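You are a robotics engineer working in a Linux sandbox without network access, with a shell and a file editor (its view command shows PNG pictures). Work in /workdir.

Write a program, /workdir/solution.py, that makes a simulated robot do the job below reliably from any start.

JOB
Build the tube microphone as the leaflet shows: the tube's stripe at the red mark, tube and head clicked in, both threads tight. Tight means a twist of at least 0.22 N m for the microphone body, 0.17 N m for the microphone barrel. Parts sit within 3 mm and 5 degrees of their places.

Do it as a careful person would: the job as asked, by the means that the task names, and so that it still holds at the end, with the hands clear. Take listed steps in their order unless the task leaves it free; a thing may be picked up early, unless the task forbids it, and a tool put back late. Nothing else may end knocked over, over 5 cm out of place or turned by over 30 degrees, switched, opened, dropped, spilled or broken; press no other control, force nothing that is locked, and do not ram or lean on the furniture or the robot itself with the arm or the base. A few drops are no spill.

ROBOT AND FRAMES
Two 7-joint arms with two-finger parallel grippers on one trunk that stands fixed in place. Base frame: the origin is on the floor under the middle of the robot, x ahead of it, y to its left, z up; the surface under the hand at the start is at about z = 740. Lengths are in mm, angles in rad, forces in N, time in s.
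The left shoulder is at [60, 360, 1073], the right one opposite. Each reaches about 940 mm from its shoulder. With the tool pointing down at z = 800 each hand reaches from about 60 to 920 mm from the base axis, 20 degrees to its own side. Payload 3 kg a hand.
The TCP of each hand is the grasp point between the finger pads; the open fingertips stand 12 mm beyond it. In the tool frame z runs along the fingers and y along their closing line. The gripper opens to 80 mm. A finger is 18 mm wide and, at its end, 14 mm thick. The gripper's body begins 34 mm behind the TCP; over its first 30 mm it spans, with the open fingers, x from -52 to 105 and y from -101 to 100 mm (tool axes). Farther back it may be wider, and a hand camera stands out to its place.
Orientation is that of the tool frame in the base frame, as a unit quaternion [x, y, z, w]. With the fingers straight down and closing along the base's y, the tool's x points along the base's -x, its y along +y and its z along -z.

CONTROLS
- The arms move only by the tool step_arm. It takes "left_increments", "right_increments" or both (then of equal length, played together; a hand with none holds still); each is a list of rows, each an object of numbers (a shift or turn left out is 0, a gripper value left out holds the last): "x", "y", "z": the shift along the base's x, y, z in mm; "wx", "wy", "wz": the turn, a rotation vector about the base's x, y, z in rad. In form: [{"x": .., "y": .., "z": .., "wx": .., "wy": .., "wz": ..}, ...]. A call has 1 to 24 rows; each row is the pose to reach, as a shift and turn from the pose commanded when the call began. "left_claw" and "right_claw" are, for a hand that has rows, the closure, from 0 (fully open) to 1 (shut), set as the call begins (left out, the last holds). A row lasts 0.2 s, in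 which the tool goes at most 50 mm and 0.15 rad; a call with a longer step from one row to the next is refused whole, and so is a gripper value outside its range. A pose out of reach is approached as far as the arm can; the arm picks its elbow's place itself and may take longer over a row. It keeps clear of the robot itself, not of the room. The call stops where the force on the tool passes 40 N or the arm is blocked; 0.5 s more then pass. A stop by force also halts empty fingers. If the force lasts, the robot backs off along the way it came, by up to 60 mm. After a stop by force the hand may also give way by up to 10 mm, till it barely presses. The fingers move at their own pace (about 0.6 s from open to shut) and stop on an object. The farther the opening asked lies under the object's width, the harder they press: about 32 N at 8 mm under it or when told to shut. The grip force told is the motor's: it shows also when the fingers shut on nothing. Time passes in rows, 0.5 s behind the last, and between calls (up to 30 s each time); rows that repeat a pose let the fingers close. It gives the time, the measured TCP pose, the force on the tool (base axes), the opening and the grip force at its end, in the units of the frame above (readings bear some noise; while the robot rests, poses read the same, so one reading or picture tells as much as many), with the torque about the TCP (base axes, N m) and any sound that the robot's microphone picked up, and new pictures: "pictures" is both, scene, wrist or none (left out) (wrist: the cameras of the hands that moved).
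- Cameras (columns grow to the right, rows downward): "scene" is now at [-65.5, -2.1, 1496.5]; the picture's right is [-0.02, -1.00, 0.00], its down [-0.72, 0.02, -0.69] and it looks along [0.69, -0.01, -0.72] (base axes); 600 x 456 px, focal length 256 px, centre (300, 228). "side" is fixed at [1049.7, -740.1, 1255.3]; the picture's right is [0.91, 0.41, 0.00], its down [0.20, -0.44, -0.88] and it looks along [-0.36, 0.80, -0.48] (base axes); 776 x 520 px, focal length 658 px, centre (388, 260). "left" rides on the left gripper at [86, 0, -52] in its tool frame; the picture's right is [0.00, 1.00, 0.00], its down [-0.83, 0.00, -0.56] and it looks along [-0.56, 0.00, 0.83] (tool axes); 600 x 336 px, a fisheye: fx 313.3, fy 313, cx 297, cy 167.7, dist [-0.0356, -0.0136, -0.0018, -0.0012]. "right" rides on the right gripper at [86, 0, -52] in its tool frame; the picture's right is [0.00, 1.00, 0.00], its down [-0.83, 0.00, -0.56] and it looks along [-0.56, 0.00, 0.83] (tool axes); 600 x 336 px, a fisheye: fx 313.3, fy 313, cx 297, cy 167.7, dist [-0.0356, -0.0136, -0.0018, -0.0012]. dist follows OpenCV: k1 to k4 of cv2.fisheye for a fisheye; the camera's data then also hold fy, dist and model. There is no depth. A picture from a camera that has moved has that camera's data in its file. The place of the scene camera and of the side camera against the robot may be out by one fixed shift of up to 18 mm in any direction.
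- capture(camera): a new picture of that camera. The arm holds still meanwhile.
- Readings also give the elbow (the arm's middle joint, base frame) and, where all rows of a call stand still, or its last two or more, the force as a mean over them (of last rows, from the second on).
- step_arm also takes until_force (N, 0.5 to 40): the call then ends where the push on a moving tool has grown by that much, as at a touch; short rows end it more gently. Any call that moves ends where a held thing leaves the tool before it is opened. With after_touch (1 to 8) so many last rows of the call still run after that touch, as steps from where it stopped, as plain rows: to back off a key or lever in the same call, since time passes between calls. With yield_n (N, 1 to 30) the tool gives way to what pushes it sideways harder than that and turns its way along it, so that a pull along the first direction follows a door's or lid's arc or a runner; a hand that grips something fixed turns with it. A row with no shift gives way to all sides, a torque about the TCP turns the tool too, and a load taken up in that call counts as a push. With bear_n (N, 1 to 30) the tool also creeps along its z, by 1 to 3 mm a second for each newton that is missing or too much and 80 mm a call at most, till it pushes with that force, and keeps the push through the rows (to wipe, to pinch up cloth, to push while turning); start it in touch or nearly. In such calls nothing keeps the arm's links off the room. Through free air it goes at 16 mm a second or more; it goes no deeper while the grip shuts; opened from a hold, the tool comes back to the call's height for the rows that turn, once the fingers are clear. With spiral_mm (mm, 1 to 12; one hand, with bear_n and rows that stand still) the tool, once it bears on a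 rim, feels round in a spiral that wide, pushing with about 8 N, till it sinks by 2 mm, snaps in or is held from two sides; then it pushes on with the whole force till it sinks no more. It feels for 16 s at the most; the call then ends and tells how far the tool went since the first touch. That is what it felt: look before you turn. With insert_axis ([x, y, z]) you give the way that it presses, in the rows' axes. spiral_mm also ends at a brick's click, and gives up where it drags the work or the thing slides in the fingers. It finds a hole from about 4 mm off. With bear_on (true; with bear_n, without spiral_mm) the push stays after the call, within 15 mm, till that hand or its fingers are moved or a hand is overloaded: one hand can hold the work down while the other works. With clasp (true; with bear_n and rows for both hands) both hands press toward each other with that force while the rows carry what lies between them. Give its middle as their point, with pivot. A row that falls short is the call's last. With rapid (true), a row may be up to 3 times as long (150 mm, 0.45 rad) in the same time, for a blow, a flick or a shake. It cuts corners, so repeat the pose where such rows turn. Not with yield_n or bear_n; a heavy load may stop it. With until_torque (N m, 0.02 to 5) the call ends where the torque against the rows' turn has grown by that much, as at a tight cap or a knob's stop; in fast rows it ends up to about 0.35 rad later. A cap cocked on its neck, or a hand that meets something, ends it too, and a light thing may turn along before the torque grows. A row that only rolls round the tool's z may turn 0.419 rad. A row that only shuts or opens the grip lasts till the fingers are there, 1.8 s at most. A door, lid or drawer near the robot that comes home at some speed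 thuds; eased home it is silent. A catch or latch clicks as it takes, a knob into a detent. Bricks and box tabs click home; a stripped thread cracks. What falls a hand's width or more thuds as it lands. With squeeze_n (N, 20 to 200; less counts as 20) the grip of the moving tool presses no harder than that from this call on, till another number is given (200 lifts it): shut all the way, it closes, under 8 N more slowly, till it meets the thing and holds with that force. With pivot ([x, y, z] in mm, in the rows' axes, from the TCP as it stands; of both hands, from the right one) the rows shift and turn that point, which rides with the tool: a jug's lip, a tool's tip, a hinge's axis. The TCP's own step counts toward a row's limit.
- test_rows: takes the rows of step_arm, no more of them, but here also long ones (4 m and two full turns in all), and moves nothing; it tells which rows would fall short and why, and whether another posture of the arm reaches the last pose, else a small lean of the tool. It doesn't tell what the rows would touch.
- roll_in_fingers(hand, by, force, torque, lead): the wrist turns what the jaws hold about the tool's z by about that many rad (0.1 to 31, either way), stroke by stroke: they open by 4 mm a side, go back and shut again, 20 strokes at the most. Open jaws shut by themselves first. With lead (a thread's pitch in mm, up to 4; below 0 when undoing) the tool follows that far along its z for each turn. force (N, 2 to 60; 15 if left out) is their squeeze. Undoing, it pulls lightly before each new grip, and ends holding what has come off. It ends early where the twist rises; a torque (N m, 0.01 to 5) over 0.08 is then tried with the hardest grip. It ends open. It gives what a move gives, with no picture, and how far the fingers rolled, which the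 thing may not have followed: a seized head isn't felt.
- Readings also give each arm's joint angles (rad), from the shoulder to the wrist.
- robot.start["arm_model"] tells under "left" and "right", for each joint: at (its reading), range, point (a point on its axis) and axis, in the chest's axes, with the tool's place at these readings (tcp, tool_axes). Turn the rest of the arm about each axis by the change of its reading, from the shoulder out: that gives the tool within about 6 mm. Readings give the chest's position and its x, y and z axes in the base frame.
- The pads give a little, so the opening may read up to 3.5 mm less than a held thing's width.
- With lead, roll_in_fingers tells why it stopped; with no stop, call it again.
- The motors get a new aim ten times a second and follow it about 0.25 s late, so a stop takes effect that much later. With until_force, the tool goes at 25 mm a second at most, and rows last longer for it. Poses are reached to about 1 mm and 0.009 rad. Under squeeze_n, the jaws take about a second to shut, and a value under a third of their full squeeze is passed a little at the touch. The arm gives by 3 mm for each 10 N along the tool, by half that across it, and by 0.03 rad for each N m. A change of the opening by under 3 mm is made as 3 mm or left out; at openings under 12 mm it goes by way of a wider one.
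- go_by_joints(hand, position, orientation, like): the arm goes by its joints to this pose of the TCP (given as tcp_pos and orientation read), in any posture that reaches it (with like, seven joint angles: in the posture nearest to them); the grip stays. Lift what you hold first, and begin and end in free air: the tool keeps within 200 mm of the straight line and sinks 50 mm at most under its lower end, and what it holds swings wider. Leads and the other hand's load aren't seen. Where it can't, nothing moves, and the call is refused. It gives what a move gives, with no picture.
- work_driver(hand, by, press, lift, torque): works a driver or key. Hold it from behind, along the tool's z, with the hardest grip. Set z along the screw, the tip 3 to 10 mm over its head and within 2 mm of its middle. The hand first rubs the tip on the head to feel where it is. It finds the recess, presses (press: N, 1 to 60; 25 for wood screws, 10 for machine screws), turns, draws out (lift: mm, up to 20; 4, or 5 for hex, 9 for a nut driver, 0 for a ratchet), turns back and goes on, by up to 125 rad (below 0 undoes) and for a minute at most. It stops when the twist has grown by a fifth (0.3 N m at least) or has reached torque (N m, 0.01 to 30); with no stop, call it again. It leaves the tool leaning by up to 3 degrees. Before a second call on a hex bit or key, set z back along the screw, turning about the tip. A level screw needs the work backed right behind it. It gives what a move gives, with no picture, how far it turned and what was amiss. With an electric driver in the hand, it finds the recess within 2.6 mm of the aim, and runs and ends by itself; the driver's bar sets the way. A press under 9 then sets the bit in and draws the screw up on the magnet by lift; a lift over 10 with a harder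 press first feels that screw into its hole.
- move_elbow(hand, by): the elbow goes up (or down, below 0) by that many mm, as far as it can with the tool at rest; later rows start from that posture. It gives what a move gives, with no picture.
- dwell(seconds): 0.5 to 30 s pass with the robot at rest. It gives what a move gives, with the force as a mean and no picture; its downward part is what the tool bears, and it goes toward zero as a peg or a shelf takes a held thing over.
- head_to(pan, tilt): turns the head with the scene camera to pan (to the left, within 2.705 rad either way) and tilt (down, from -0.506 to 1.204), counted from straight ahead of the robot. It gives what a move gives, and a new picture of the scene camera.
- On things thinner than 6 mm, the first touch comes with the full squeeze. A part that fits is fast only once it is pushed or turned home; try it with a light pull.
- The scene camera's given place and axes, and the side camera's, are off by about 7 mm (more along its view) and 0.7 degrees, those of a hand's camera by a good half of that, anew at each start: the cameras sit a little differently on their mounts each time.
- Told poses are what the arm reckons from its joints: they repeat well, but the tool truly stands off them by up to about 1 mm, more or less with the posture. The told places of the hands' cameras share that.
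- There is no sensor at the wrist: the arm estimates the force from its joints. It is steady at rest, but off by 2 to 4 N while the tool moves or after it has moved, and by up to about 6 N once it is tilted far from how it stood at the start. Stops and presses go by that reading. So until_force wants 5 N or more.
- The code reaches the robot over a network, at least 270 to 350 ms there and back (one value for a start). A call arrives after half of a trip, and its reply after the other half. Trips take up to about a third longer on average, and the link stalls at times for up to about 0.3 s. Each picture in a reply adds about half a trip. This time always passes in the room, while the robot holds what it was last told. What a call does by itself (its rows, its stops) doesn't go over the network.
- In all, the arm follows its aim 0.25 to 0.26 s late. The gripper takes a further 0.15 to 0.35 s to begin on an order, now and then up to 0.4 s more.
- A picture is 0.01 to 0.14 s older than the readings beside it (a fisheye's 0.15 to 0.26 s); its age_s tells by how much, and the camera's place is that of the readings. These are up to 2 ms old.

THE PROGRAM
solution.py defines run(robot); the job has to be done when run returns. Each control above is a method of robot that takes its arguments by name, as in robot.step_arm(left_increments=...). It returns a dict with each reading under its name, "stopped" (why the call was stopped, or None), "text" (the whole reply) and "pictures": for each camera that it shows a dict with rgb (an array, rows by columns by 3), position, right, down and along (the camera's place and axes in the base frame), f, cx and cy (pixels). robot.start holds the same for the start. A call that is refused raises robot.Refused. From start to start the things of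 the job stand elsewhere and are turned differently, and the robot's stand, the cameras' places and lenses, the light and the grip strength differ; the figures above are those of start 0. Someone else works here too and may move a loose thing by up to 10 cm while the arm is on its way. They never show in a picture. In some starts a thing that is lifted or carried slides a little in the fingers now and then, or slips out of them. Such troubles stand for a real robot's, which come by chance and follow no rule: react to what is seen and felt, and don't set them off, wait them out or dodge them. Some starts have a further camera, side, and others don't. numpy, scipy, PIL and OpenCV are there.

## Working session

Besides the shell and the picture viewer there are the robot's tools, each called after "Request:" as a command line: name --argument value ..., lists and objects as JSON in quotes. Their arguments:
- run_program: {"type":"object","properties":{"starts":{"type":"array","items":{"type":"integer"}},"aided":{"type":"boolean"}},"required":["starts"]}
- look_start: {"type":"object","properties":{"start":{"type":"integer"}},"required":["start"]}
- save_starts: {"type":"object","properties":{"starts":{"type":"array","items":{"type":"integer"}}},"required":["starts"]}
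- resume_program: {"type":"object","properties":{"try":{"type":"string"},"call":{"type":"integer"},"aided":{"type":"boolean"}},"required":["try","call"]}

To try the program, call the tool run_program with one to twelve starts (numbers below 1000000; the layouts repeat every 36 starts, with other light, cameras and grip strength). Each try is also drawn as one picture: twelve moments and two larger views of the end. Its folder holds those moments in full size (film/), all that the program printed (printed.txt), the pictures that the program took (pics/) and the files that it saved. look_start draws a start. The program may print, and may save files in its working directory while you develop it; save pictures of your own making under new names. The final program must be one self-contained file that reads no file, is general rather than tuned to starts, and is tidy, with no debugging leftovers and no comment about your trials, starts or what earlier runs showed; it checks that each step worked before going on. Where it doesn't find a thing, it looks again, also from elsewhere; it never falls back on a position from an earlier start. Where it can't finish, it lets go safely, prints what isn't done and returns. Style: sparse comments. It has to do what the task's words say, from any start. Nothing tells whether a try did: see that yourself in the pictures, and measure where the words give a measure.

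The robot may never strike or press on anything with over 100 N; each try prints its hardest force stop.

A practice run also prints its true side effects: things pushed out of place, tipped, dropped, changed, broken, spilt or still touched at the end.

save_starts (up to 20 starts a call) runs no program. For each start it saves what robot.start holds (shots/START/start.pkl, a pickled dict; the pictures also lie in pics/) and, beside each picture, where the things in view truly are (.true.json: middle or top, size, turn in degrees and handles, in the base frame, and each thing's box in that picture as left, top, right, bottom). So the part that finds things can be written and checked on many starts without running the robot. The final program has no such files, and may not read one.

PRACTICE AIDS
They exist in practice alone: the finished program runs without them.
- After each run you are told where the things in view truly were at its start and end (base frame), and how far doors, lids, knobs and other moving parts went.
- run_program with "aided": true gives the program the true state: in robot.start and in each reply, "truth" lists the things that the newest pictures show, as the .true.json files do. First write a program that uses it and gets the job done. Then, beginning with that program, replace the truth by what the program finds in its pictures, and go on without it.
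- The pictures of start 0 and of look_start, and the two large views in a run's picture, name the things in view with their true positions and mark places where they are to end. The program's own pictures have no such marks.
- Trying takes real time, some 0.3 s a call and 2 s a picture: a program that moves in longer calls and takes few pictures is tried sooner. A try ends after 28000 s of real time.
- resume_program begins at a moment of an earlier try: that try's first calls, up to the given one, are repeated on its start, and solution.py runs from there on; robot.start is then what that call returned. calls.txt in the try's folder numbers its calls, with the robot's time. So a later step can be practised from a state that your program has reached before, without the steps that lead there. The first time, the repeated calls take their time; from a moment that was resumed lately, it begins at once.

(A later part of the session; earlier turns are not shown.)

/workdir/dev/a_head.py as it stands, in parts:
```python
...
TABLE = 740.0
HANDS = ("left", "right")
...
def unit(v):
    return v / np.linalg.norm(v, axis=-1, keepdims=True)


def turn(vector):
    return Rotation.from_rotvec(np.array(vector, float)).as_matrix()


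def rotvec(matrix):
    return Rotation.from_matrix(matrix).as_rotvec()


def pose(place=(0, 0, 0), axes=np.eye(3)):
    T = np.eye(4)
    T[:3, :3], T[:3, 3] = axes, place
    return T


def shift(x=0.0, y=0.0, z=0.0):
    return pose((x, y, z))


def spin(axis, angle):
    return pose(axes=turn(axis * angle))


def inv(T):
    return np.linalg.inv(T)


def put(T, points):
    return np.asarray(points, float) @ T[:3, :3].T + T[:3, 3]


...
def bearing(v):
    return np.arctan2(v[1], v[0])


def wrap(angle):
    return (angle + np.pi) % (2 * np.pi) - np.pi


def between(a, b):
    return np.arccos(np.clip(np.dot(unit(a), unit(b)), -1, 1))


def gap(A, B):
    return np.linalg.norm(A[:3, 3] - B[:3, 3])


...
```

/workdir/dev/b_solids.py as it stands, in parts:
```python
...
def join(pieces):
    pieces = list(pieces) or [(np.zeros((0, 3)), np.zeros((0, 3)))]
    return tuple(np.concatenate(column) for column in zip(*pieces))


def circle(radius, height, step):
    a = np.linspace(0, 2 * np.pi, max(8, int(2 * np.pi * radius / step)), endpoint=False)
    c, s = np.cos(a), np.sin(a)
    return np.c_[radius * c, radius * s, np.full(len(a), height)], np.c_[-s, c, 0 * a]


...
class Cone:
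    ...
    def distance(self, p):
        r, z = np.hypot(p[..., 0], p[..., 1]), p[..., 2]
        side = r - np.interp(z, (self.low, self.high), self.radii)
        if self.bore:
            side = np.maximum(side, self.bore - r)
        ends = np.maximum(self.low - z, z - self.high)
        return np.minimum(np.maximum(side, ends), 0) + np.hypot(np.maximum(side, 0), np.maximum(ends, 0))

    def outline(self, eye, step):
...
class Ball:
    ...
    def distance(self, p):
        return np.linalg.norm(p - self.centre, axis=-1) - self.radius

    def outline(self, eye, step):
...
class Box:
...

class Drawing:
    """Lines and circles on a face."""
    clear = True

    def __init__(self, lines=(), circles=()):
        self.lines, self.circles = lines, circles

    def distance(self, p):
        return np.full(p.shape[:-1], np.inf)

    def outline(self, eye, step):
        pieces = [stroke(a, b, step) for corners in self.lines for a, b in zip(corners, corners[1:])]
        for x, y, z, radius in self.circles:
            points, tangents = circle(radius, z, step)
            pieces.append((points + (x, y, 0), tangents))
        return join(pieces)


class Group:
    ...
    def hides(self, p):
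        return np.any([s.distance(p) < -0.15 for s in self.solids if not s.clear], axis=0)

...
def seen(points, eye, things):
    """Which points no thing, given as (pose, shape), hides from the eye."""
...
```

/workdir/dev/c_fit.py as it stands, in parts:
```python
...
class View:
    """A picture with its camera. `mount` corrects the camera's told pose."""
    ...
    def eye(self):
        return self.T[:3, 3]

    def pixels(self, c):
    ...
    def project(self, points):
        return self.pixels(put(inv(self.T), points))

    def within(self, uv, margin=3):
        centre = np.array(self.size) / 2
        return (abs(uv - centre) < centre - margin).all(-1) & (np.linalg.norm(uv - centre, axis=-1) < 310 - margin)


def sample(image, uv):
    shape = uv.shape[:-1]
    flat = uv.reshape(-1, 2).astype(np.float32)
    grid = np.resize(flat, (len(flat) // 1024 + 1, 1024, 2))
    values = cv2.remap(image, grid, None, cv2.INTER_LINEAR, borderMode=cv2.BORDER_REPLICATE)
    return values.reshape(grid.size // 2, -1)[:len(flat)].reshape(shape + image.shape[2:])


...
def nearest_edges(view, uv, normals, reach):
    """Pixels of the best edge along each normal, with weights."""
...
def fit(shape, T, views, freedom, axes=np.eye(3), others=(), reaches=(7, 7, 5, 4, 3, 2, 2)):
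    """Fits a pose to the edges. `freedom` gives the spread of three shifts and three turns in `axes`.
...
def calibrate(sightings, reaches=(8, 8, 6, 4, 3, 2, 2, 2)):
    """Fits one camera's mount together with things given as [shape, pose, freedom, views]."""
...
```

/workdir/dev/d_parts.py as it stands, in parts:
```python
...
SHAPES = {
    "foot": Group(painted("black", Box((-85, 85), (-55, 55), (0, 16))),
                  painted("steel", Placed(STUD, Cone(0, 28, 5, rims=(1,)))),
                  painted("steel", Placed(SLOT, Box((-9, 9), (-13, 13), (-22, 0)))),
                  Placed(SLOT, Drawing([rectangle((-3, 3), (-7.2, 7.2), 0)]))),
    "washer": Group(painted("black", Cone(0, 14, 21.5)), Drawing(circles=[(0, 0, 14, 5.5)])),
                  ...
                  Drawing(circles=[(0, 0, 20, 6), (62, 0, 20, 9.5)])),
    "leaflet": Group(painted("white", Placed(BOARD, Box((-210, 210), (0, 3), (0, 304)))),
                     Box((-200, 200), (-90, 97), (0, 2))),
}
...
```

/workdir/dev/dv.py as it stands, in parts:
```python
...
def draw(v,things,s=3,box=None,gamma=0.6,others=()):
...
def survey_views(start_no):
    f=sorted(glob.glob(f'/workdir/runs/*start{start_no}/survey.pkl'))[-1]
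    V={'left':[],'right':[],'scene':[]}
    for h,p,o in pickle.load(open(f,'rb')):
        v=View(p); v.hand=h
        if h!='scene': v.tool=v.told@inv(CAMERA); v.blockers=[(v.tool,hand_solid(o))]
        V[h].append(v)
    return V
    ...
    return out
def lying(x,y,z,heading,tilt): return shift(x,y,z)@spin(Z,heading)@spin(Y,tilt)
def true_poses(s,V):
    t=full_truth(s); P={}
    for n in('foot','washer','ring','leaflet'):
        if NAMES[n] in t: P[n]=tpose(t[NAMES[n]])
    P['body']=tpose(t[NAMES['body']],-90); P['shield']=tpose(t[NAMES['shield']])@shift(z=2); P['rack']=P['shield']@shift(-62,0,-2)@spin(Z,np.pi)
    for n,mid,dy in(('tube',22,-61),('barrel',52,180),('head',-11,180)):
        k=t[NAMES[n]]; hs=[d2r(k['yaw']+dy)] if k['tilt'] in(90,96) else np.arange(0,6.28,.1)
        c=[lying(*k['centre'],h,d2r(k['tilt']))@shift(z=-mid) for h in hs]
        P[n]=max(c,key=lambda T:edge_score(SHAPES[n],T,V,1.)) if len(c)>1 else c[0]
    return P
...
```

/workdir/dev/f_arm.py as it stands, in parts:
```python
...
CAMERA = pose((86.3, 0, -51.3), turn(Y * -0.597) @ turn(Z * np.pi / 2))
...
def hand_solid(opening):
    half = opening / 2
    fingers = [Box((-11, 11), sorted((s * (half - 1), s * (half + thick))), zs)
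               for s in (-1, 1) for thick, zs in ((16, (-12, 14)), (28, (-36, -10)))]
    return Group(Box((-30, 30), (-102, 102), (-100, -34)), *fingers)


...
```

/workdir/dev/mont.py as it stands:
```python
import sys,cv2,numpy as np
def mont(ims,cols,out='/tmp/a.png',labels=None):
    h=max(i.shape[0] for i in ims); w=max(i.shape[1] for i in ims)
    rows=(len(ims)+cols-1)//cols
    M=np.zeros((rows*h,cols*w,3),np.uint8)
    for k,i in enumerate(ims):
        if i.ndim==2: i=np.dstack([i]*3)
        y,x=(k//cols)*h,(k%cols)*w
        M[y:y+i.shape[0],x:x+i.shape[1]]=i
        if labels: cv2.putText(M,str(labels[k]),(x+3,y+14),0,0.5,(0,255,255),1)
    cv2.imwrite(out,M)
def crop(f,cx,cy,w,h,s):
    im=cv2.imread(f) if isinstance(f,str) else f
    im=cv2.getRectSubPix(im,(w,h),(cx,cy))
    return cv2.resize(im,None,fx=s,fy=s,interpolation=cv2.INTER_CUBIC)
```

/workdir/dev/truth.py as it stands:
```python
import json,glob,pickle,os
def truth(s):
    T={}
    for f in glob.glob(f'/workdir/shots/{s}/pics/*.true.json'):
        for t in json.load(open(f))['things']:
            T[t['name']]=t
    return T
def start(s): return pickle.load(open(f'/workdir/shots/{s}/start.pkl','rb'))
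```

```bash
cd /workdir; python3 - <<'E'
import pickle,numpy as np
np.set_printoptions(precision=2,suppress=True,linewidth=170)
F=pickle.load(open('/tmp/F.pkl','rb'))
for k,f in sorted(F.items()):
    g=f.copy(); g[:,2]+=0.22*g[:,0]
    print(k,np.percentile(g,[3,15,50,85,97],axis=0).T.round(2).tolist())
E
cat > dev/e_find.py <<'E'


# ---------------------------------------------------------------- finding things by their colours

# Middle and spread of brightness, redness and blueness, as logarithms against the lit mat.
COLOURS = {
    "mat": ((-0.2, 0.0, 0.02), (0.6, 0.07, 0.08)),
    "black": ((-0.7, 0.22, 0.06), (0.45, 0.08, 0.09)),
    "steel": ((-0.1, 0.2, 0.14), (0.75, 0.11, 0.12)),
    "white": ((0.35, 0.24, 0.2), (0.45, 0.09, 0.13)),
    "brass": ((-0.2, 0.33, -0.25), (0.6, 0.14, 0.2)),
    "brown": ((-0.5, 0.47, -0.02), (0.5, 0.15, 0.1)),
    "red": ((-0.4, 1.0, -0.02), (0.7, 0.33, 0.2)),
    "wood": ((0.1, 0.38, -0.07), (0.45, 0.09, 0.09)),
}
TONES = np.array([[1 / 3, 1, 0.073], [1 / 3, -1, -0.927], [1 / 3, 0, 1.073]], np.float32)
CELL = 4.0


def mat_colour(views):
    logs = np.concatenate([view.logs.reshape(-1, 3) for view in views])
    green = logs @ (-1, 2, -1)
    return np.median(logs[green > np.percentile(green, 70)], axis=0)


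def likeness(view, colour):
    middle, spread = np.array(COLOURS[colour], np.float32)
    misfit = ((((view.logs - view.cast) @ TONES - middle) / spread) ** 2).sum(-1)
    return 1 / (1 + (misfit / 2.2) ** 2)


def uncovered(view, things):
    """A picture that is 1 where neither the things nor the hand are seen."""
    mask = view.within(np.indices(view.size).T).astype(np.float32).copy()
    for T, shape in [*things, *view.blockers]:
        for solid in shape.solids:
            points = put(inv(view.T) @ T, solid.outline(put(inv(T), view.eye), 6)[0])
            points = points[points[:, 2] > 5]
            if len(points) > 2:
                cv2.fillConvexPoly(mask, cv2.convexHull(view.pixels(points).round().astype(np.int32)), 0)
    return mask


def stencil(name, rest):
    """Points by colour on the top of a resting thing, and on the mat around it."""
    step = EXTENT[name] / 22
    span = np.arange(-26, 27) * step
    grid = np.stack(np.meshgrid(span, span, np.arange(EXTENT[name], 0, -step / 2), indexing="ij"), -1)
    distances = np.array([solid.distance(put(inv(rest), grid)) for solid in SHAPES[name].solids])
    inside = distances.min(0) < step / 4
    covered = inside.any(2).astype(np.uint8)
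    i, j = np.nonzero(covered)
    k = inside.argmax(2)[i, j]
    colours = np.array([getattr(solid, "colour", "") for solid in SHAPES[name].solids])[distances[:, i, j, k].argmin(0)]
    marks = {colour: grid[i, j, k][colours == colour] for colour in set(colours) - {""}}
    away = cv2.distanceTransform(1 - covered, cv2.DIST_L2, 5) * step
    marks["mat"] = grid[:, :, -1][abs(away - 6 - step) <= step / 2]
    random = np.random.default_rng(0)
    return {colour: random.permutation(points)[:40] for colour, points in marks.items()}


def candidates(name, rest, views, masks, low, high):
    """The best places between two corners for a thing at rest, as (score, pose on the table)."""
    margin = int(1.25 * EXTENT[name] / CELL) + 1
    xs, ys = (np.arange(a - margin * CELL, b + margin * CELL, CELL) for a, b in zip(low, high))
    ground = np.stack(np.meshgrid(xs, ys, [TABLE], indexing="ij"), -1)[:, :, 0]
    marks, layers, storey = stencil(name, rest), {}, max(6, EXTENT[name] / 14)
    for colour, points in marks.items():
        pictures = [np.dstack([likeness(view, colour) * mask, mask]) for view, mask in zip(views, masks)]
        for level in set(np.round(points[:, 2] / storey)):
            total = sum(sample(picture, view.project(ground + level * storey * Z))
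                        for view, picture in zip(views, pictures))
            layers[colour, level] = (total[..., 0] + (0.2 if colour == "mat" else 0.03)) / (total[..., 1] + 0.3)

    headings = np.linspace(0, 2 * np.pi, 72, endpoint=False)[:1 if name in ROUND and rest[2, 2] > 0.99 else None]
    nx, ny = len(xs) - 2 * margin, len(ys) - 2 * margin
    scores = np.ones((len(headings), nx, ny), np.float32)
    for score, heading in zip(scores, headings):
        for colour, points in marks.items():
            cells = np.clip(np.round(put(spin(Z, heading), points)[:, :2] / CELL).astype(int) + margin, 0, 2 * margin)
            score *= sum(layers[colour, level][i:i + nx, j:j + ny]
                         for (i, j), level in zip(cells, np.round(points[:, 2] / storey))) / len(points)
    best, found = scores.max(0) ** (1 / len(marks)), []
    for _ in range(3):
        i, j = np.unravel_index(best.argmax(), best.shape)
        found.append((best[i, j], shift(xs[i + margin], ys[j + margin], TABLE) @ spin(Z, headings[scores[:, i, j].argmax()])))
        cv2.circle(best, (int(j), int(i)), 6, 0, -1)
    return found


def settle(name, T, views, others=(), reaches=(9, 7, 5, 4, 3, 2, 2)):
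    """Fits a thing that rests on the table."""
    upright = T[2, 2] > 0.99
    freedom = (10, 10, 0.01, 1e-4, 1e-4, 0.2) if upright else (10, 10, 1, 1e-4, 0.3 if name == "head" else 0.02, 0.2)
    return fit(SHAPES[name], T, views, freedom, turn(Z * bearing(T[:, 2])), others, reaches)


def find(name, views, others, low=(280, -680), high=(1020, 680)):
    """The pose of a thing among others that are known, and how well it matches the pictures."""
    masks = [uncovered(view, others) for view in views]
    guesses = [(score, T @ rest) for rest in RESTS[name] for score, T in candidates(name, rest, views, masks, low, high)]
    guesses.sort(key=lambda guess: -guess[0])
    results = []
    for score, T in guesses[:4]:
        if score > 0.75 * guesses[0][0]:
            T, share = settle(name, T, views, others)
            results.append((score * np.sqrt(share), T))
    return max(results, key=lambda result: result[0])[::-1]
E
python3 - <<'E'
s=open('/workdir/dev/d_parts.py').read()
s=s[:s.index('BULK={}')]+'''EXTENT = {"foot": 105, "washer": 26, "body": 56, "tube": 62, "ring": 24, "barrel": 110, "head": 52, "shield": 225,
          "rack": 92, "leaflet": 340}
ROUND = ("washer", "body", "tube", "ring", "barrel", "head")
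SLACK = {"leaflet": 10, "shield": 12}
BULK = {}


def lying(height, degrees):
    return shift(z=height) @ spin(Y, np.radians(degrees))


UPRIGHT = np.eye(4)
RESTS = {"leaflet": [UPRIGHT], "rack": [UPRIGHT], "foot": [UPRIGHT], "ring": [UPRIGHT], "barrel": [lying(26, 90), UPRIGHT],
         "body": [UPRIGHT, lying(26, 90)], "tube": [lying(17, 96)], "head": [lying(25, tilt) for tilt in (66, 90, 125, 160)],
         "washer": [UPRIGHT], "shield": [lying(6, 90)]}
'''
open('/workdir/dev/d_parts.py','w').write(s)
s=open('/workdir/dev/dv.py').read()
s=s.replace('def lying(x','def lie(x').replace("c=[lying(","c=[lie(")
open('/workdir/dev/dv.py','w').write(s)
s=open('/workdir/dev/c_fit.py').read()
s=s.replace("cv2.remap(image, grid, None, cv2.INTER_LINEAR, borderMode=cv2.BORDER_REPLICATE)","cv2.remap(image, grid, None, cv2.INTER_LINEAR)")
open('/workdir/dev/c_fit.py','w').write(s)
E
cat > /tmp/det.py <<'E'
exec(open('/workdir/dev/dv.py').read())
import time
for s in map(int,sys.argv[1:]):
    V=survey_views(s); views=V['left']+V['right']; P=true_poses(s,views)
    for h in HANDS:
        c=mat_colour(V[h])
        for v in V[h]: v.cast=c
    th={}; out=[]; t0=time.time()
    for n in RESTS:
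        if n=='shield': continue
        T,q=find(n,views,[(T,SHAPES[k]) for k,T in th.items()]); th[n]=T
        if n=='rack': th['shield']=T@shift(-62,0,2)
        ax=0 if n in('foot','rack','leaflet') else 2
        e=(gap(T,P[n]),np.degrees(between(T[:3,ax],P[n][:3,ax]))) if n in P else (-1,-1)
        out.append(f"{n} {q:.2f} {e[0]:.0f}/{e[1]:.0f}"+(' !!!' if e[0]>6 or e[1]>10 else ''))
    print(s,round(time.time()-t0),' | '.join(out),flush=True)
E
python3 /tmp/det.py 36 37 41 48 42 & python3 /tmp/det.py 43 47 49 53 61; wait
```

```text
('black', 'foot') [[-1.19, -0.84, -0.46, -0.32, -0.08], [0.11, 0.2, 0.24, 0.25, 0.26], [-0.02, 0.03, 0.07, 0.1, 0.26]]
('black', 'washer') [[-1.46, -0.97, -0.61, -0.49, -0.21], [0.09, 0.15, 0.23, 0.25, 0.26], [-0.1, -0.02, 0.03, 0.06, 0.16]]
('brass', 'body') [[-0.77, -0.47, -0.15, 0.34, 0.73], [0.14, 0.21, 0.3, 0.38, 0.42], [-0.41, -0.31, -0.1, 0.12, 0.31]]
('brass', 'head') [[-0.93, -0.67, -0.37, -0.05, 0.23], [0.1, 0.17, 0.27, 0.39, 0.46], [-0.63, -0.48, -0.28, -0.03, 0.25]]
('brown', 'tube') [[-1.16, -0.88, -0.46, -0.1, 0.15], [0.03, 0.14, 0.31, 0.5, 0.59], [-0.2, -0.12, 0.0, 0.17, 0.27]]
('mat', '') [[-0.9, -0.26, -0.01, 0.08, 0.21], [-0.03, -0.01, 0.0, 0.03, 0.22], [-0.04, -0.02, 0.0, 0.03, 0.29]]
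('red', 'ring') [[-1.26, -0.89, -0.3, -0.09, 0.36], [0.19, 0.61, 0.97, 1.11, 1.24], [-0.21, -0.08, -0.02, 0.02, 0.27]]
('steel', 'foot') [[-1.06, -0.4, -0.01, 0.48, 0.77], [0.19, 0.21, 0.24, 0.25, 0.27], [-0.03, 0.1, 0.18, 0.26, 0.29]]
('steel', 'head') [[-1.07, -0.71, -0.31, -0.03, 0.38], [0.02, 0.09, 0.19, 0.25, 0.31], [-0.08, 0.02, 0.12, 0.25, 0.36]]
('steel', 'rack') [[-0.41, -0.31, -0.15, 0.13, 0.57], [0.21, 0.25, 0.3, 0.36, 0.38], [-0.05, -0.01, 0.09, 0.16, 0.25]]
('steel', 'tube') [[-1.29, -0.95, -0.53, -0.18, 0.1], [0.0, 0.04, 0.15, 0.26, 0.46], [-0.13, -0.05, 0.06, 0.2, 0.32]]
('white', 'barrel') [[-1.07, -0.04, 0.44, 0.59, 0.68], [0.12, 0.18, 0.26, 0.29, 0.3], [0.01, 0.08, 0.15, 0.21, 0.3]]
('white', 'body') [[-0.71, 0.18, 0.51, 0.65, 0.74], [0.18, 0.23, 0.27, 0.29, 0.37], [0.01, 0.1, 0.18, 0.21, 0.25]]
('white', 'leaflet') [[-0.7, -0.05, 0.43, 0.57, 0.67], [0.12, 0.21, 0.24, 0.25, 0.29], [0.09, 0.19, 0.3, 0.33, 0.37]]
('wood', 'rack') [[-0.91, -0.29, 0.19, 0.33, 0.41], [0.16, 0.28, 0.38, 0.4, 0.43], [-0.29, -0.13, -0.09, -0.02, 0.29]]
36 16 leaflet 0.17 73/175 !!! | rack 0.34 5/2 | foot 0.47 4/180 !!! | ring 0.39 2/0 | barrel 0.49 4/3 | body 0.39 2/0 | tube 0.29 48/130 !!! | head 0.32 4/9 | washer 0.50 4/0
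43 17 leaflet 0.17 72/176 !!! | rack 0.29 4/4 | foot 0.53 2/180 !!! | ring 0.47 1/0 | barrel 0.56 2/1 | body 0.47 1/0 | tube 0.28 7/31 !!! | head 0.44 7/4 !!! | washer 0.61 1/0
37 17 leaflet 0.16 95/172 !!! | rack 0.36 3/0 | foot 0.41 1/180 !!! | ring 0.34 5/0 | barrel 0.33 100/176 !!! | body 0.33 40/90 !!! | tube 0.29 2/5 | head 0.38 6/2 !!! | washer 0.59 3/0
47 18 leaflet 0.24 75/179 !!! | rack 0.28 2/2 | foot 0.43 2/1 | ring 0.40 3/0 | barrel 0.34 102/171 !!! | body 0.30 2/0 | tube 0.32 11/10 !!! | head 0.36 13/90 !!! | washer 0.32 4/0
41 15 leaflet 0.23 -1/-1 | rack 0.38 4/0 | foot 0.51 5/0 | ring 0.48 4/0 | barrel 0.42 6/1 !!! | body 0.41 4/0 | tube 0.30 12/59 !!! | head 0.41 3/4 | washer 0.44 4/0
49 16 leaflet 0.18 52/178 !!! | rack 0.29 3/5 | foot 0.45 0/3 | ring 0.37 6/0 | barrel 0.39 9/0 !!! | body 0.34 8/0 !!! | tube 0.26 13/30 !!! | head 0.33 4/70 !!! | washer 0.47 6/0
48 16 leaflet 0.19 56/176 !!! | rack 0.35 2/0 | foot 0.55 4/180 !!! | ring 0.34 2/0 | barrel 0.46 2/1 | body 0.45 5/0 | tube 0.33 6/10 !!! | head 0.36 8/108 !!! | washer 0.51 4/0
53 17 leaflet 0.15 58/171 !!! | rack 0.33 4/0 | foot 0.38 3/177 !!! | ring 0.38 3/0 | barrel 0.41 9/3 !!! | body 0.34 5/0 | tube 0.39 6/1 | head 0.44 5/74 !!! | washer 0.51 4/0
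42 16 leaflet 0.18 33/179 !!! | rack 0.36 7/0 !!! | foot 0.47 6/0 | ring 0.42 1/0 | barrel 0.49 4/2 | body 0.31 3/0 | tube 0.35 3/1 | head 0.41 1/3 | washer 0.44 2/0
61 17 leaflet 0.21 99/170 !!! | rack 0.45 3/0 | foot 0.47 4/3 | ring 0.35 4/0 | barrel 0.44 4/1 | body 0.38 1/0 | tube 0.34 7/11 !!! | head 0.43 6/15 !!! | washer 0.27 13/0 !!!
```

```bash
cd /workdir; cat >> dev/e_find.py <<'E'


# ---------------------------------------------------------------- the cameras' mounts

def pads(opening):
    corners = np.array([(9, 2, 9), (9, 9.4, 9), (9, 9.4, -5.8), (-9, 8.8, -5.6), (-9, 0.5, -5.4), (-9, 0.5, 0.8)])
    corners[:, 1] += opening / 2
    return Group(Drawing([corners, corners * (1, -1, 1)]))


def rough_mount(views):
    """The shift of a hand's camera that lays the outline of the dark finger pads on the pictures."""
    points, tangents = pads(views[0].opening).outline(None, 1.5)
    shifts = np.stack(np.meshgrid(*[np.arange(-12, 12.1, 0.75)] * 3), -1).reshape(-1, 1, 3)
    ahead, along = (views[0].pixels(put(inv(CAMERA), p)) for p in (points, points + 0.1 * tangents))
    inward = unit(along - ahead) @ [[0, 1], [-1, 0]] * -np.sign(points[:, 1:2])
    uv = views[0].pixels(put(inv(CAMERA), points) - shifts)
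    grey = np.mean([view.logs.mean(-1) for view in views], axis=0)
    steps = sample(grey, uv - 2 * inward) - sample(grey, uv + 2 * inward)
    return pose(shifts[np.clip(steps, -0.3, 0.6).mean(1).argmax(), 0])
E
python3 - <<'E'
s=open('/workdir/dev/dv.py').read()
s=s.replace("v.blockers=[(v.tool,hand_solid(o))]","v.blockers=[(v.tool,hand_solid(o))]; v.opening=o")
open('/workdir/dev/dv.py','w').write(s)
E
cat > /tmp/pad.py <<'E'
exec(open('/workdir/dev/dv.py').read())
import copy
mounts=pickle.load(open('dev/mounts.pkl','rb'))
for s in (42,43,47,49,53):
    V=survey_views(s); P=true_poses(s,V['left']+V['right'])
    for h in HANDS:
        m=rough_mount(V[h]); bare=[]
        for v in V[h]:
            v.mount=m; b=copy.copy(v); b.blockers=[]; bare.append(b)
        S=[[pads(b.opening),b.tool,[1e-3]*3+[1e-5]*3,[b]] for b in bare]
        m1=calibrate(S,(4,3,2,2))
        for v in V[h]: v.mount=m1
        S+=[[SHAPES[n],settle(n,P[n],V[h])[0],[5,5,.01,1e-5,1e-5,.1],V[h]] for n in('foot','washer','ring','body','rack')]
        m2=calibrate(S,(5,4,3,2,2))
        f=lambda m:np.r_[m[:3,3],np.degrees(rotvec(m[:3,:3]))]
        tcp=lambda m:put(CAMERA@m@inv(mounts[s,h])@inv(CAMERA),[0,0,40])-[0,0,40]
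        print(s,h,m[:3,3],f(m1),f(m2),f(mounts[s,h]),tcp(m2))
E
python3 /tmp/pad.py
```

```text
Traceback (most recent call last):
  File "/tmp/pad.py", line 11, in <module>
    m1=calibrate(S,(4,3,2,2))
  File "/workdir/dev/c_fit.py", line 133, in calibrate
    misfit, weight, own, camera = join(edge_terms(v, shape, T, shift(*T[:3, 3]), reach, ()) for v in group)
                                  ~~~~^^^^^^^^^^^^^^^^^^^^^^^^^^^^^^^^^^^^^^^^^^^^^^^^^^^^^^^^^^^^^^^^^^^^^
  File "/workdir/dev/b_solids.py", line 6, in join
    pieces = list(pieces) or [(np.zeros((0, 3)), np.zeros((0, 3)))]
             ~~~~^^^^^^^^
  File "/workdir/dev/c_fit.py", line 133, in <genexpr>
    misfit, weight, own, camera = join(edge_terms(v, shape, T, shift(*T[:3, 3]), reach, ()) for v in group)
                                       ~~~~~~~~~~^^^^^^^^^^^^^^^^^^^^^^^^^^^^^^^^^^^^^^^^^^
  File "/workdir/dev/c_fit.py", line 90, in edge_terms
    points, normals = visible_outline(view, shape, T, others)
                      ~~~~~~~~~~~~~~~^^^^^^^^^^^^^^^^^^^^^^^^
  File "/workdir/dev/c_fit.py", line 63, in visible_outline
    keep[keep] = seen(world[keep], view.eye, [(T, shape), *others, *view.blockers])
                 ~~~~^^^^^^^^^^^^^^^^^^^^^^^^^^^^^^^^^^^^^^^^^^^^^^^^^^^^^^^^^^^^^^
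  File "/workdir/dev/b_solids.py", line 153, in seen
    free[free] = ~shape.hides(put(inv(T), probes[free])).any(1)
                  ~~~~~~~~~~~~~~~~~~~~~~~~~~~~~~~~~~~~~~~~~~^^^
numpy.exceptions.AxisError: axis 1 is out of bounds for array of dimension 0
```

```bash
cd /workdir; python3 - <<'E'
s=open('/workdir/dev/b_solids.py').read()
s=s.replace("return np.any([s.distance(p) < -0.15 for s in self.solids if not s.clear], axis=0)","return sum((s.distance(p) < -0.15 for s in self.solids if not s.clear), np.zeros(p.shape[:-1], bool))")
open('/workdir/dev/b_solids.py','w').write(s)
E
python3 /tmp/pad.py
```

```text
42 left [-11.25  -7.5    2.25] [-11.37  -7.5    2.29   0.     0.02  -0.02] [-11.47  -7.82   2.18  -0.21   0.    -0.12] [ 2.92 -0.92  5.71  0.29 -0.32 -0.09] [  6.94 -13.72   0.24]
42 right [-12.   -9.    1.5] [-12.16  -9.02   1.62  -0.     0.01   0.02] [-12.78  -9.41   1.7   -0.21   0.21  -0.02] [ 1.59 -2.84  3.92 -0.31 -0.3  -0.47] [  6.84 -13.49   2.02]
43 left [-10.5   -9.75  -1.5 ] [-10.88  -9.9   -1.41  -0.02   0.05   0.06] [-10.85  -9.83  -1.36  -0.01   0.1    0.2 ] [ 2.39  0.26 -1.17 -0.06  0.04  0.13] [  8.54 -13.16   5.59]
43 right [-11.25  -9.    -6.75] [-11.45  -9.23  -7.03  -0.01   0.12   0.15] [-11.63  -9.5   -6.98  -0.16   0.19   0.15] [ 1.1   0.17 -2.89  0.01 -0.14  0.02] [ 10.02 -12.06   1.8 ]
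47 left [-5.25 -9.75 -5.25] [-5.67 -9.55 -4.66  0.02 -0.02 -0.01] [-5.92 -9.75 -4.9  -0.06  0.06  0.03] [ 2.46 -1.73  1.72 -0.48  0.93  0.53] [ 11.01 -10.05  -0.4 ]
47 right [-10.5  -11.25  -3.75] [-10.61 -11.71  -3.97   0.01  -0.    -0.  ] [-10.6  -12.15  -3.41  -0.05   0.01   0.03] [ 1.81 -1.36 -0.34 -0.06 -0.54 -0.54] [ 10.68 -11.42   3.56]
49 left [-12.   -11.25  -4.5 ] [-12.24 -11.09  -4.14  -0.01   0.04   0.05] [-12.56 -10.66  -4.14  -0.04   0.11   0.03] [ 0.93 -0.26 -5.98  0.15 -0.01  0.24] [  7.26 -13.12   7.07]
49 right [  9.75 -11.25  -6.  ] [  9.86 -11.4   -6.21   0.02  -0.    -0.04] [  9.54 -11.8   -6.42  -0.16   0.1   -0.06] [ 0.23  3.57 -4.56 -0.31  0.03  0.34] [14.01  9.56  7.34]
53 left [ 0.75 -2.25  7.5 ] [ 0.83 -2.45  6.86  0.03  0.03  0.08] [ 0.69 -2.38  6.62  0.08  0.05  0.01] [ 0.64 -2.56 -1.71  0.33  0.23  0.03] [-5.23 -0.34  6.39]
53 right [10.5  -9.75 -1.5 ] [ 10.75 -10.1   -1.63  -0.04  -0.07  -0.06] [ 10.87 -10.23  -1.42  -0.05  -0.13  -0.05] [-1.47  1.43  0.73  0.49 -0.23  0.09] [10.   12.62  3.98]
```

```bash
cd /workdir; sed -i 's/\* -np.sign(points\[:, 1:2\])/* np.sign(points[:, 1:2])/' dev/e_find.py; python3 /tmp/pad.py
```

```text
42 left [ 2.25 -1.5   5.25] [ 2.06 -0.72  5.24  0.45 -0.   -0.14] [ 2.54 -0.82  5.33  0.37 -0.23 -0.07] [ 2.92 -0.92  5.71  0.29 -0.32 -0.09] [ 0.26 -0.2  -0.25]
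42 right [ 0.75 -2.25  4.5 ] [ 0.98 -1.99  3.71  0.32 -0.09 -0.32] [ 1.21 -2.22  3.85  0.16 -0.2  -0.28] [ 1.59 -2.84  3.92 -0.31 -0.3  -0.47] [ 0.24 -0.24  0.3 ]
43 left [ 2.25  0.   -1.5 ] [ 2.36  0.79 -1.47  0.37  0.01  0.04] [ 2.39  0.41 -1.26  0.13  0.03  0.09] [ 2.39  0.26 -1.17 -0.06  0.04  0.13] [ 0.23 -0.03  0.13]
43 right [ 0.75  0.   -4.5 ] [ 0.75  1.11 -3.85  0.38 -0.01  0.01] [ 0.97  0.8  -3.63  0.18 -0.12  0.01] [ 1.1   0.17 -2.89  0.01 -0.14  0.02] [ 0.18 -0.08 -0.7 ]
47 left [ 6.75 -0.75  0.75] [6.23 0.17 0.78 0.38 0.25 0.36] [6.27 0.13 0.85 0.33 0.26 0.45] [ 2.46 -1.73  1.72 -0.48  0.93  0.53] [ 0.24  2.42 -0.58]
47 right [ 1.5  -1.5  -0.75] [ 1.25 -0.55 -0.97  0.41 -0.21 -0.63] [ 1.67 -0.96 -0.76  0.15 -0.41 -0.6 ] [ 1.81 -1.36 -0.34 -0.06 -0.54 -0.54] [ 0.24  0.15 -0.26]
49 left [ 0.75 -0.75 -6.  ] [ 0.48  0.01 -5.96  0.24  0.12  0.13] [ 0.74 -0.06 -5.9   0.19  0.03  0.21] [ 0.93 -0.26 -5.98  0.15 -0.01  0.24] [-0.14 -0.08  0.02]
49 right [ 0.   4.5 -4.5] [-0.28  4.99 -4.29  0.21  0.17  0.25] [-0.21  4.56 -3.88 -0.1   0.15  0.38] [ 0.23  3.57 -4.56 -0.31  0.03  0.34] [-0.84 -0.19  0.33]
53 left [ 0.75 -6.   -2.25] [ 0.74 -5.55 -2.23  0.28  0.1   0.02] [ 0.4  -5.85 -2.04  0.08  0.24 -0.04] [ 0.64 -2.56 -1.71  0.33  0.23  0.03] [ 2.51 -0.19  1.19]
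53 right [-1.5   0.75  1.5 ] [-1.64  1.28  0.99  0.45 -0.04 -0.03] [-1.11  1.25  1.04  0.43 -0.26  0.08] [-1.47  1.43  0.73  0.49 -0.23  0.09] [-0.11  0.3   0.28]
```

```bash
cd /workdir; cat > /tmp/pad2.py <<'E'
exec(open('/workdir/dev/dv.py').read())
import copy
from scipy.optimize import least_squares
mounts=pickle.load(open('dev/mounts.pkl','rb'))
C=np.array([(9, 2, 9), (9, 9.4, 9), (9, 9.4, -5.8), (-9, 8.8, -5.6), (-9, 0.5, -5.4), (-9, 0.5, 0.8)],float)
views=[]
for k in [(42,'left'),(42,'right'),(43,'left'),(43,'right'),(49,'left'),(49,'right'),(47,'right'),(53,'right')]:
    for v in survey_views(k[0])[k[1]]: v.mount=mounts[k]; views.append(v)
t=np.linspace(.12,.88,8)[:,None]
def pts(C,v,sg):
    c=(C+(0,v.opening/2,0))*(1,sg,1); return v.project(put(v.tool,np.concatenate([a+t*(b-a) for a,b in zip(c,c[1:])]))).reshape(5,8,2)
for it in range(3):
    obs=[]
    for v in views:
        for sg in(-1,1):
            uv=pts(C,v,sg); n=np.repeat((unit(uv[:,-1]-uv[:,0])@[[0,1],[-1,0]])[:,None],8,1).reshape(-1,2); f,w=nearest_edges(v,uv.reshape(-1,2),n,3); obs.append((v,sg,f,n,w))
    def res(p):
        D=C.copy(); D[:,1:]+=p.reshape(6,2)
        return np.concatenate([((pts(D,v,sg).reshape(-1,2)-f)*n).sum(1)*w for v,sg,f,n,w in obs]+[p*3])
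    r=least_squares(res,np.zeros(12),loss='soft_l1'); C[:,1:]+=r.x.reshape(6,2); print(C.round(1).tolist(),np.std(r.fun))
E
python3 /tmp/pad2.py
```

```text
[[9.0, 2.0, 9.0], [9.0, 9.4, 9.1], [9.0, 9.5, -5.2], [-9.0, 8.9, -5.7], [-9.0, 0.5, -5.7], [-9.0, 0.5, 0.8]] 0.8378778221671891
[[9.0, 2.0, 9.0], [9.0, 9.4, 9.1], [9.0, 9.5, -5.2], [-9.0, 8.8, -5.7], [-9.0, 0.5, -5.7], [-9.0, 0.5, 0.8]] 0.8561966429551213
[[9.0, 2.0, 9.0], [9.0, 9.4, 9.1], [9.0, 9.5, -5.2], [-9.0, 8.9, -5.7], [-9.0, 0.5, -5.7], [-9.0, 0.5, 0.8]] 0.852381166172664
```

```bash
cd /workdir; python3 - <<'E'
s=open('/workdir/dev/e_find.py').read()
s=s.replace("[(9, 2, 9), (9, 9.4, 9), (9, 9.4, -5.8), (-9, 8.8, -5.6), (-9, 0.5, -5.4), (-9, 0.5, 0.8)]","[(9, 2, 9), (9, 9.4, 9.1), (9, 9.5, -5.2), (-9, 8.9, -5.7), (-9, 0.5, -5.7), (-9, 0.5, 0.8)]")
s+='''

def find_mount(views, things=()):
    """Sets the mount of a hand's camera from its open pads, and from upright things given as (pose, shape)."""
    bare = [View(view.picture, rough_mount(views) if not things else view.mount) for view in views[:2]]
    sightings = [[pads(view.opening), view.tool, [0.01] * 3 + [1e-4] * 3, [same]] for view, same in zip(views, bare)]
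    sightings += [[shape, T, (5, 5, 0.01, 1e-4, 1e-4, 0.1), views] for T, shape in things]
    mount = calibrate(sightings, (5, 4, 3, 2, 2))
    for view in views:
        view.mount = mount
    return mount
'''
s=s.replace('''    results = []
    for score, T in guesses[:4]:
        if score > 0.75 * guesses[0][0]:
            T, share = settle(name, T, views, others)
            results.append((score * np.sqrt(share), T))
''','''    results = []
    for score, T in guesses[:6]:
        if score > 0.75 * guesses[0][0]:
            T, share = settle(name, T, views, others)
            results.append((score * share, T))
''')
s=s.replace('''    best, found = scores.max(0) ** (1 / len(marks)), []
    for _ in range(3):
        i, j = np.unravel_index(best.argmax(), best.shape)
        found.append((best[i, j], shift(xs[i + margin], ys[j + margin], TABLE) @ spin(Z, headings[scores[:, i, j].argmax()])))
        cv2.circle(best, (int(j), int(i)), 6, 0, -1)
    return found
''','''    found = []
    for _ in range(4):
        k, i, j = np.unravel_index(scores.argmax(), scores.shape)
        place = shift(xs[i + margin], ys[j + margin], TABLE)
        found.append((scores[k, i, j] ** (1 / len(marks)), place @ spin(Z, headings[k])))
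        scores[abs(wrap(headings - headings[k])) < 0.7, max(i - 7, 0):i + 8, max(j - 7, 0):j + 8] = 0
    return found
''')
open('/workdir/dev/e_find.py','w').write(s)
s=open('/tmp/det.py').read()
s=s.replace("c=mat_colour(V[h])","c=mat_colour(V[h]); find_mount(V[h])")
open('/tmp/det.py','w').write(s)
E
python3 /tmp/det.py 36 37 41 48 42 & python3 /tmp/det.py 43 47 49 53 61; wait
cat > /tmp/l.py <<'E'
exec(open('/workdir/dev/dv.py').read())
ims=[]
for s,ks in ((36,(0,1,4)),(42,(2,3,7))):
    V=survey_views(s); views=V['left']+V['right']; P=true_poses(s,views)
    for h in HANDS: find_mount(V[h])
    ims+=[draw(views[k],[(P['leaflet'],SHAPES['leaflet'])],1) for k in ks]
mont(ims,3)
E
python3 /tmp/l.py
```

```text
36 17 leaflet 0.05 90/175 !!! | rack 0.33 2/0 | foot 0.36 1/180 !!! | ring 0.38 2/0 | barrel 0.43 2/2 | body 0.34 2/0 | tube 0.25 44/142 !!! | head 0.33 3/4 | washer 0.50 2/0
43 18 leaflet 0.05 63/174 !!! | rack 0.35 2/0 | foot 0.44 2/1 | ring 0.43 2/0 | barrel 0.25 6/4 !!! | body 0.38 2/0 | tube 0.23 3/8 | head 0.39 2/2 | washer 0.54 2/0
37 18 leaflet 0.05 85/177 !!! | rack 0.37 1/0 | foot 0.46 1/0 | ring 0.30 0/0 | barrel 0.46 1/0 | body 0.36 1/0 | tube 0.30 1/3 | head 0.45 2/2 | washer 0.61 1/0
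47 18 leaflet 0.09 97/177 !!! | rack 0.31 1/0 | foot 0.46 1/0 | ring 0.36 1/0 | barrel 0.31 2/2 | body 0.34 2/0 | tube 0.22 3/15 !!! | head 0.32 2/4 | washer 0.38 3/0
41 17 leaflet 0.09 -1/-1 | rack 0.35 0/0 | foot 0.39 1/0 | ring 0.43 0/0 | barrel 0.35 1/2 | body 0.36 2/0 | tube 0.26 4/7 | head 0.38 1/1 | washer 0.47 0/0
49 18 leaflet 0.07 48/178 !!! | rack 0.31 0/0 | foot 0.42 1/1 | ring 0.34 2/0 | barrel 0.32 4/3 | body 0.29 2/0 | tube 0.21 1/2 | head 0.25 1/76 !!! | washer 0.46 2/0
48 18 leaflet 0.06 58/174 !!! | rack 0.31 1/0 | foot 0.51 2/0 | ring 0.29 0/0 | barrel 0.34 4/1 | body 0.35 1/0 | tube 0.25 5/9 | head 0.28 1/3 | washer 0.43 2/0
53 19 leaflet 0.04 55/171 !!! | rack 0.28 1/0 | foot 0.46 2/1 | ring 0.30 1/0 | barrel 0.32 5/3 | body 0.32 2/0 | tube 0.28 4/1 | head 0.34 3/2 | washer 0.41 2/0
42 19 leaflet 0.05 34/179 !!! | rack 0.29 2/0 | foot 0.33 3/0 | ring 0.34 3/0 | barrel 0.35 2/1 | body 0.22 1/0 | tube 0.25 3/1 | head 0.26 1/110 !!! | washer 0.35 1/0
61 19 leaflet 0.06 102/170 !!! | rack 0.42 1/0 | foot 0.46 1/0 | ring 0.34 2/0 | barrel 0.38 1/1 | body 0.34 3/0 | tube 0.25 2/9 | head 0.34 3/13 !!! | washer 0.31 0/0
```

View /tmp/a.png

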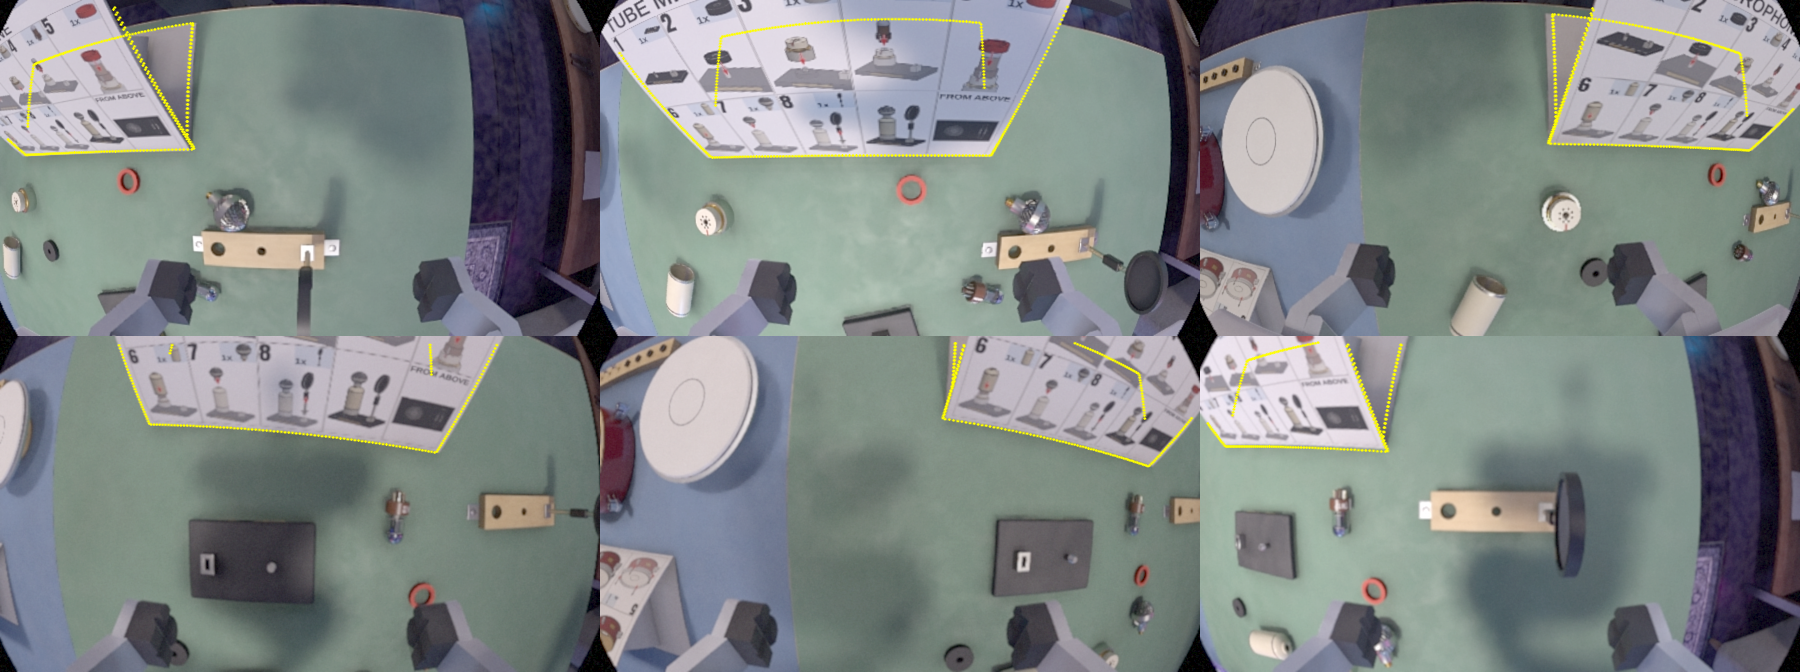

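```bash
cd /workdir; python3 - <<'E'
s=open('/workdir/dev/b_solids.py').read()
s=s.replace('''class Drawing:
''','''class Plain(Placed):
    """A solid at a pose that shows no edges to rely on."""

    def outline(self, eye, step):
        return join([])


class Drawing:
''')
open('/workdir/dev/b_solids.py','w').write(s)
s=open('/workdir/dev/d_parts.py').read()
s=s.replace('''Box((-200, 200), (-90, 97), (0, 2))),''','''Plain(shift(y=97) @ spin(X, 0.155), Box((-210, 210), (-8, 0), (0, 266)))),''').replace("Box((-210, 210), (0, 3), (0, 304))","Box((-210, 210), (0, 4), (0, 304))")
open('/workdir/dev/d_parts.py','w').write(s)
s=open('/workdir/dev/e_find.py').read()
a=s.index('def stencil'); b=s.index('# ---------------------------------------------------------------- the cameras')
s=s[:a]+'''def stencil(name, rest):
    """Points by colour on the top of a resting thing, and on the mat around it."""
    step = EXTENT[name] / 22
    span = np.arange(-26, 27) * step
    ys = span[span < -20] if name == "leaflet" else span  # the leaflet hides what is behind it
    grid = np.stack(np.meshgrid(span, ys, np.arange(EXTENT[name], 0, -step / 2), indexing="ij"), -1)
    distances = np.array([solid.distance(put(inv(rest), grid)) for solid in SHAPES[name].solids])
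    inside = distances.min(0) < step / 4
    covered = inside.any(2).astype(np.uint8)
    i, j = np.nonzero(covered)
    k = inside.argmax(2)[i, j]
    colours = np.array([getattr(solid, "colour", "") for solid in SHAPES[name].solids])[distances[:, i, j, k].argmin(0)]
    marks = {colour: grid[i, j, k][colours == colour] for colour in sorted(set(colours) - {""})}
    away = cv2.distanceTransform(1 - covered, cv2.DIST_L2, 5) * step
    marks["mat"] = grid[:, :, -1][abs(away - 6 - step) <= step / 2]
    random = np.random.default_rng(0)
    return {colour: random.permutation(points)[:40] for colour, points in marks.items()}


class Search:
    """Looks for one thing in some views, leaving out what the others cover."""

    def __init__(self, name, views, others):
        self.name, self.views, self.others = name, views, others
        self.masks, self.pictures = [uncovered(view, others) for view in views], {}

    def presence(self, colour, points):
        if colour not in self.pictures:
            self.pictures[colour] = [np.dstack([likeness(view, colour) * mask, mask])
                                     for view, mask in zip(self.views, self.masks)]
        total = sum(sample(picture, view.project(points)) for view, picture in zip(self.views, self.pictures[colour]))
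        return (total[..., 0] + (0.12 if colour == "mat" else 0.01)) / (total[..., 1] + 0.2)

    def match(self, T):
        """How well the colours agree with the thing resting at this pose."""
        base = shift(*T[:2, 3], TABLE)
        marks = stencil(self.name, inv(base) @ T)
        return np.prod([self.presence(c, put(base, points)).mean() for c, points in marks.items()]) ** (1 / len(marks))

    def guesses(self, rest, low, high):
        margin = int(1.25 * EXTENT[self.name] / CELL) + 1
        xs, ys = (np.arange(a - margin * CELL, b + margin * CELL, CELL) for a, b in zip(low, high))
        ground = np.stack(np.meshgrid(xs, ys, [TABLE], indexing="ij"), -1)[:, :, 0]
        nx, ny, storey = len(xs) - 2 * margin, len(ys) - 2 * margin, max(6, EXTENT[self.name] / 14)
        headings = np.linspace(0, 2 * np.pi, 1 if self.name in ROUND and rest[2, 2] > 0.99 else 48, endpoint=False)
        marks, scores = stencil(self.name, rest), np.ones((len(headings), nx, ny), np.float32)
        for colour, points in marks.items():
            levels = np.round(points[:, 2] / storey)
            layers = {level: self.presence(colour, ground + level * storey * Z) for level in set(levels)}
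            for score, heading in zip(scores, headings):
                cells = np.round(put(spin(Z, heading), points)[:, :2] / CELL).astype(int).clip(-margin, margin) + margin
                score *= sum(layers[level][i:i + nx, j:j + ny] for (i, j), level in zip(cells, levels)) / len(points)
        for _ in range(4):
            k, i, j = np.unravel_index(scores.argmax(), scores.shape)
            place = shift(xs[i + margin], ys[j + margin], TABLE)
            yield scores[k, i, j] ** (1 / len(marks)), place @ spin(Z, headings[k]) @ rest
            scores[abs(wrap(headings - headings[k])) < 0.7, max(i - 7, 0):i + 8, max(j - 7, 0):j + 8] = 0

    def settle(self, T):
        """The pose near T that fits the edges, and its quality."""
        rise, tilt = (0.01, 1e-4) if T[2, 2] > 0.99 else (1, 0.25 if self.name == "head" else 0.01)
        T, share = fit(SHAPES[self.name], T, self.views, (8, 8, rise, 1e-4, tilt, 0.15), turn(Z * bearing(T[:, 2])),
                       self.others, (8, 6, 5, 4, 3, 2, 2))
        return T, self.match(T) * np.sqrt(share)

    def best(self, low=(280, -680), high=(1020, 680)):
        guesses = sorted((guess for rest in RESTS[self.name] for guess in self.guesses(rest, low, high)),
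                         key=lambda guess: -guess[0])
        return max((self.settle(T) for score, T in guesses[:6] if score > 0.75 * guesses[0][0]),
                   key=lambda result: result[1])


'''+s[b:]
open('/workdir/dev/e_find.py','w').write(s)
s=open('/tmp/det.py').read()
s=s.replace("T,q=find(n,views,[(T,SHAPES[k]) for k,T in th.items()]); th[n]=T","S=Search(n,views,[(T,SHAPES[k]) for k,T in th.items()]); T,q=S.best(); th[n]=T")
s=s.replace("(' !!!' if","(f' !!! {S.settle(P[n])[1]:.2f}' if")
open('/tmp/det.py','w').write(s)
E
python3 /tmp/det.py 36 37 41 48 42 & python3 /tmp/det.py 43 47 49 53 61; wait
```

```text
36 16 leaflet 0.36 2/0 | rack 0.30 5/7 | foot 0.60 1/0 | ring 0.54 2/0 | barrel 0.55 2/1 | body 0.49 2/0 | tube 0.38 43/151 !!! 0.12 | head 0.38 8/9 !!! 0.46 | washer 0.65 2/0
43 16 leaflet 0.22 11/3 !!! 0.41 | rack 0.32 2/3 | foot 0.58 0/1 | ring 0.55 2/0 | barrel 0.49 3/4 | body 0.51 2/0 | tube 0.31 8/23 !!! 0.36 | head 0.49 3/3 | washer 0.67 2/0
37 17 leaflet 0.33 1/1 | rack 0.48 1/0 | foot 0.59 2/0 | ring 0.49 1/0 | barrel 0.57 1/1 | body 0.48 1/0 | tube 0.38 1/2 | head 0.53 2/2 | washer 0.71 1/0
47 16 leaflet 0.30 13/0 !!! 0.28 | rack 0.46 1/0 | foot 0.60 1/0 | ring 0.48 1/0 | barrel 0.47 2/3 | body 0.48 2/0 | tube 0.38 4/7 | head 0.43 2/4 | washer 0.54 3/0
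41 14 leaflet 0.32 -1/-1 | rack 0.49 0/0 | foot 0.61 2/0 | ring 0.56 0/0 | barrel 0.57 1/1 | body 0.46 2/0 | tube 0.43 2/2 | head 0.40 1/2 | washer 0.57 0/0
49 16 leaflet 0.37 1/0 | rack 0.45 0/0 | foot 0.60 1/0 | ring 0.49 2/0 | barrel 0.49 4/3 | body 0.42 2/0 | tube 0.33 1/2 | head 0.40 2/73 !!! 0.40 | washer 0.62 2/0
48 15 leaflet 0.29 11/0 !!! 0.31 | rack 0.44 1/0 | foot 0.64 3/0 | ring 0.43 0/0 | barrel 0.50 3/1 | body 0.47 1/0 | tube 0.40 3/0 | head 0.37 1/3 | washer 0.57 2/0
53 18 leaflet 0.32 3/1 | rack 0.40 1/0 | foot 0.60 2/0 | ring 0.44 1/0 | barrel 0.48 7/4 !!! 0.52 | body 0.46 1/0 | tube 0.39 4/3 | head 0.42 6/107 !!! 0.45 | washer 0.59 2/0
42 16 leaflet 0.30 4/0 | rack 0.44 2/0 | foot 0.53 1/0 | ring 0.47 3/0 | barrel 0.55 2/0 | body 0.36 1/0 | tube 0.35 3/2 | head 0.41 1/109 !!! 0.41 | washer 0.52 1/0
61 15 leaflet 0.30 2/1 | rack 0.53 1/0 | foot 0.61 1/0 | ring 0.45 2/0 | barrel 0.51 1/0 | body 0.46 3/0 | tube 0.37 3/12 !!! 0.34 | head 0.47 2/16 !!! 0.37 | washer 0.53 1/0
```

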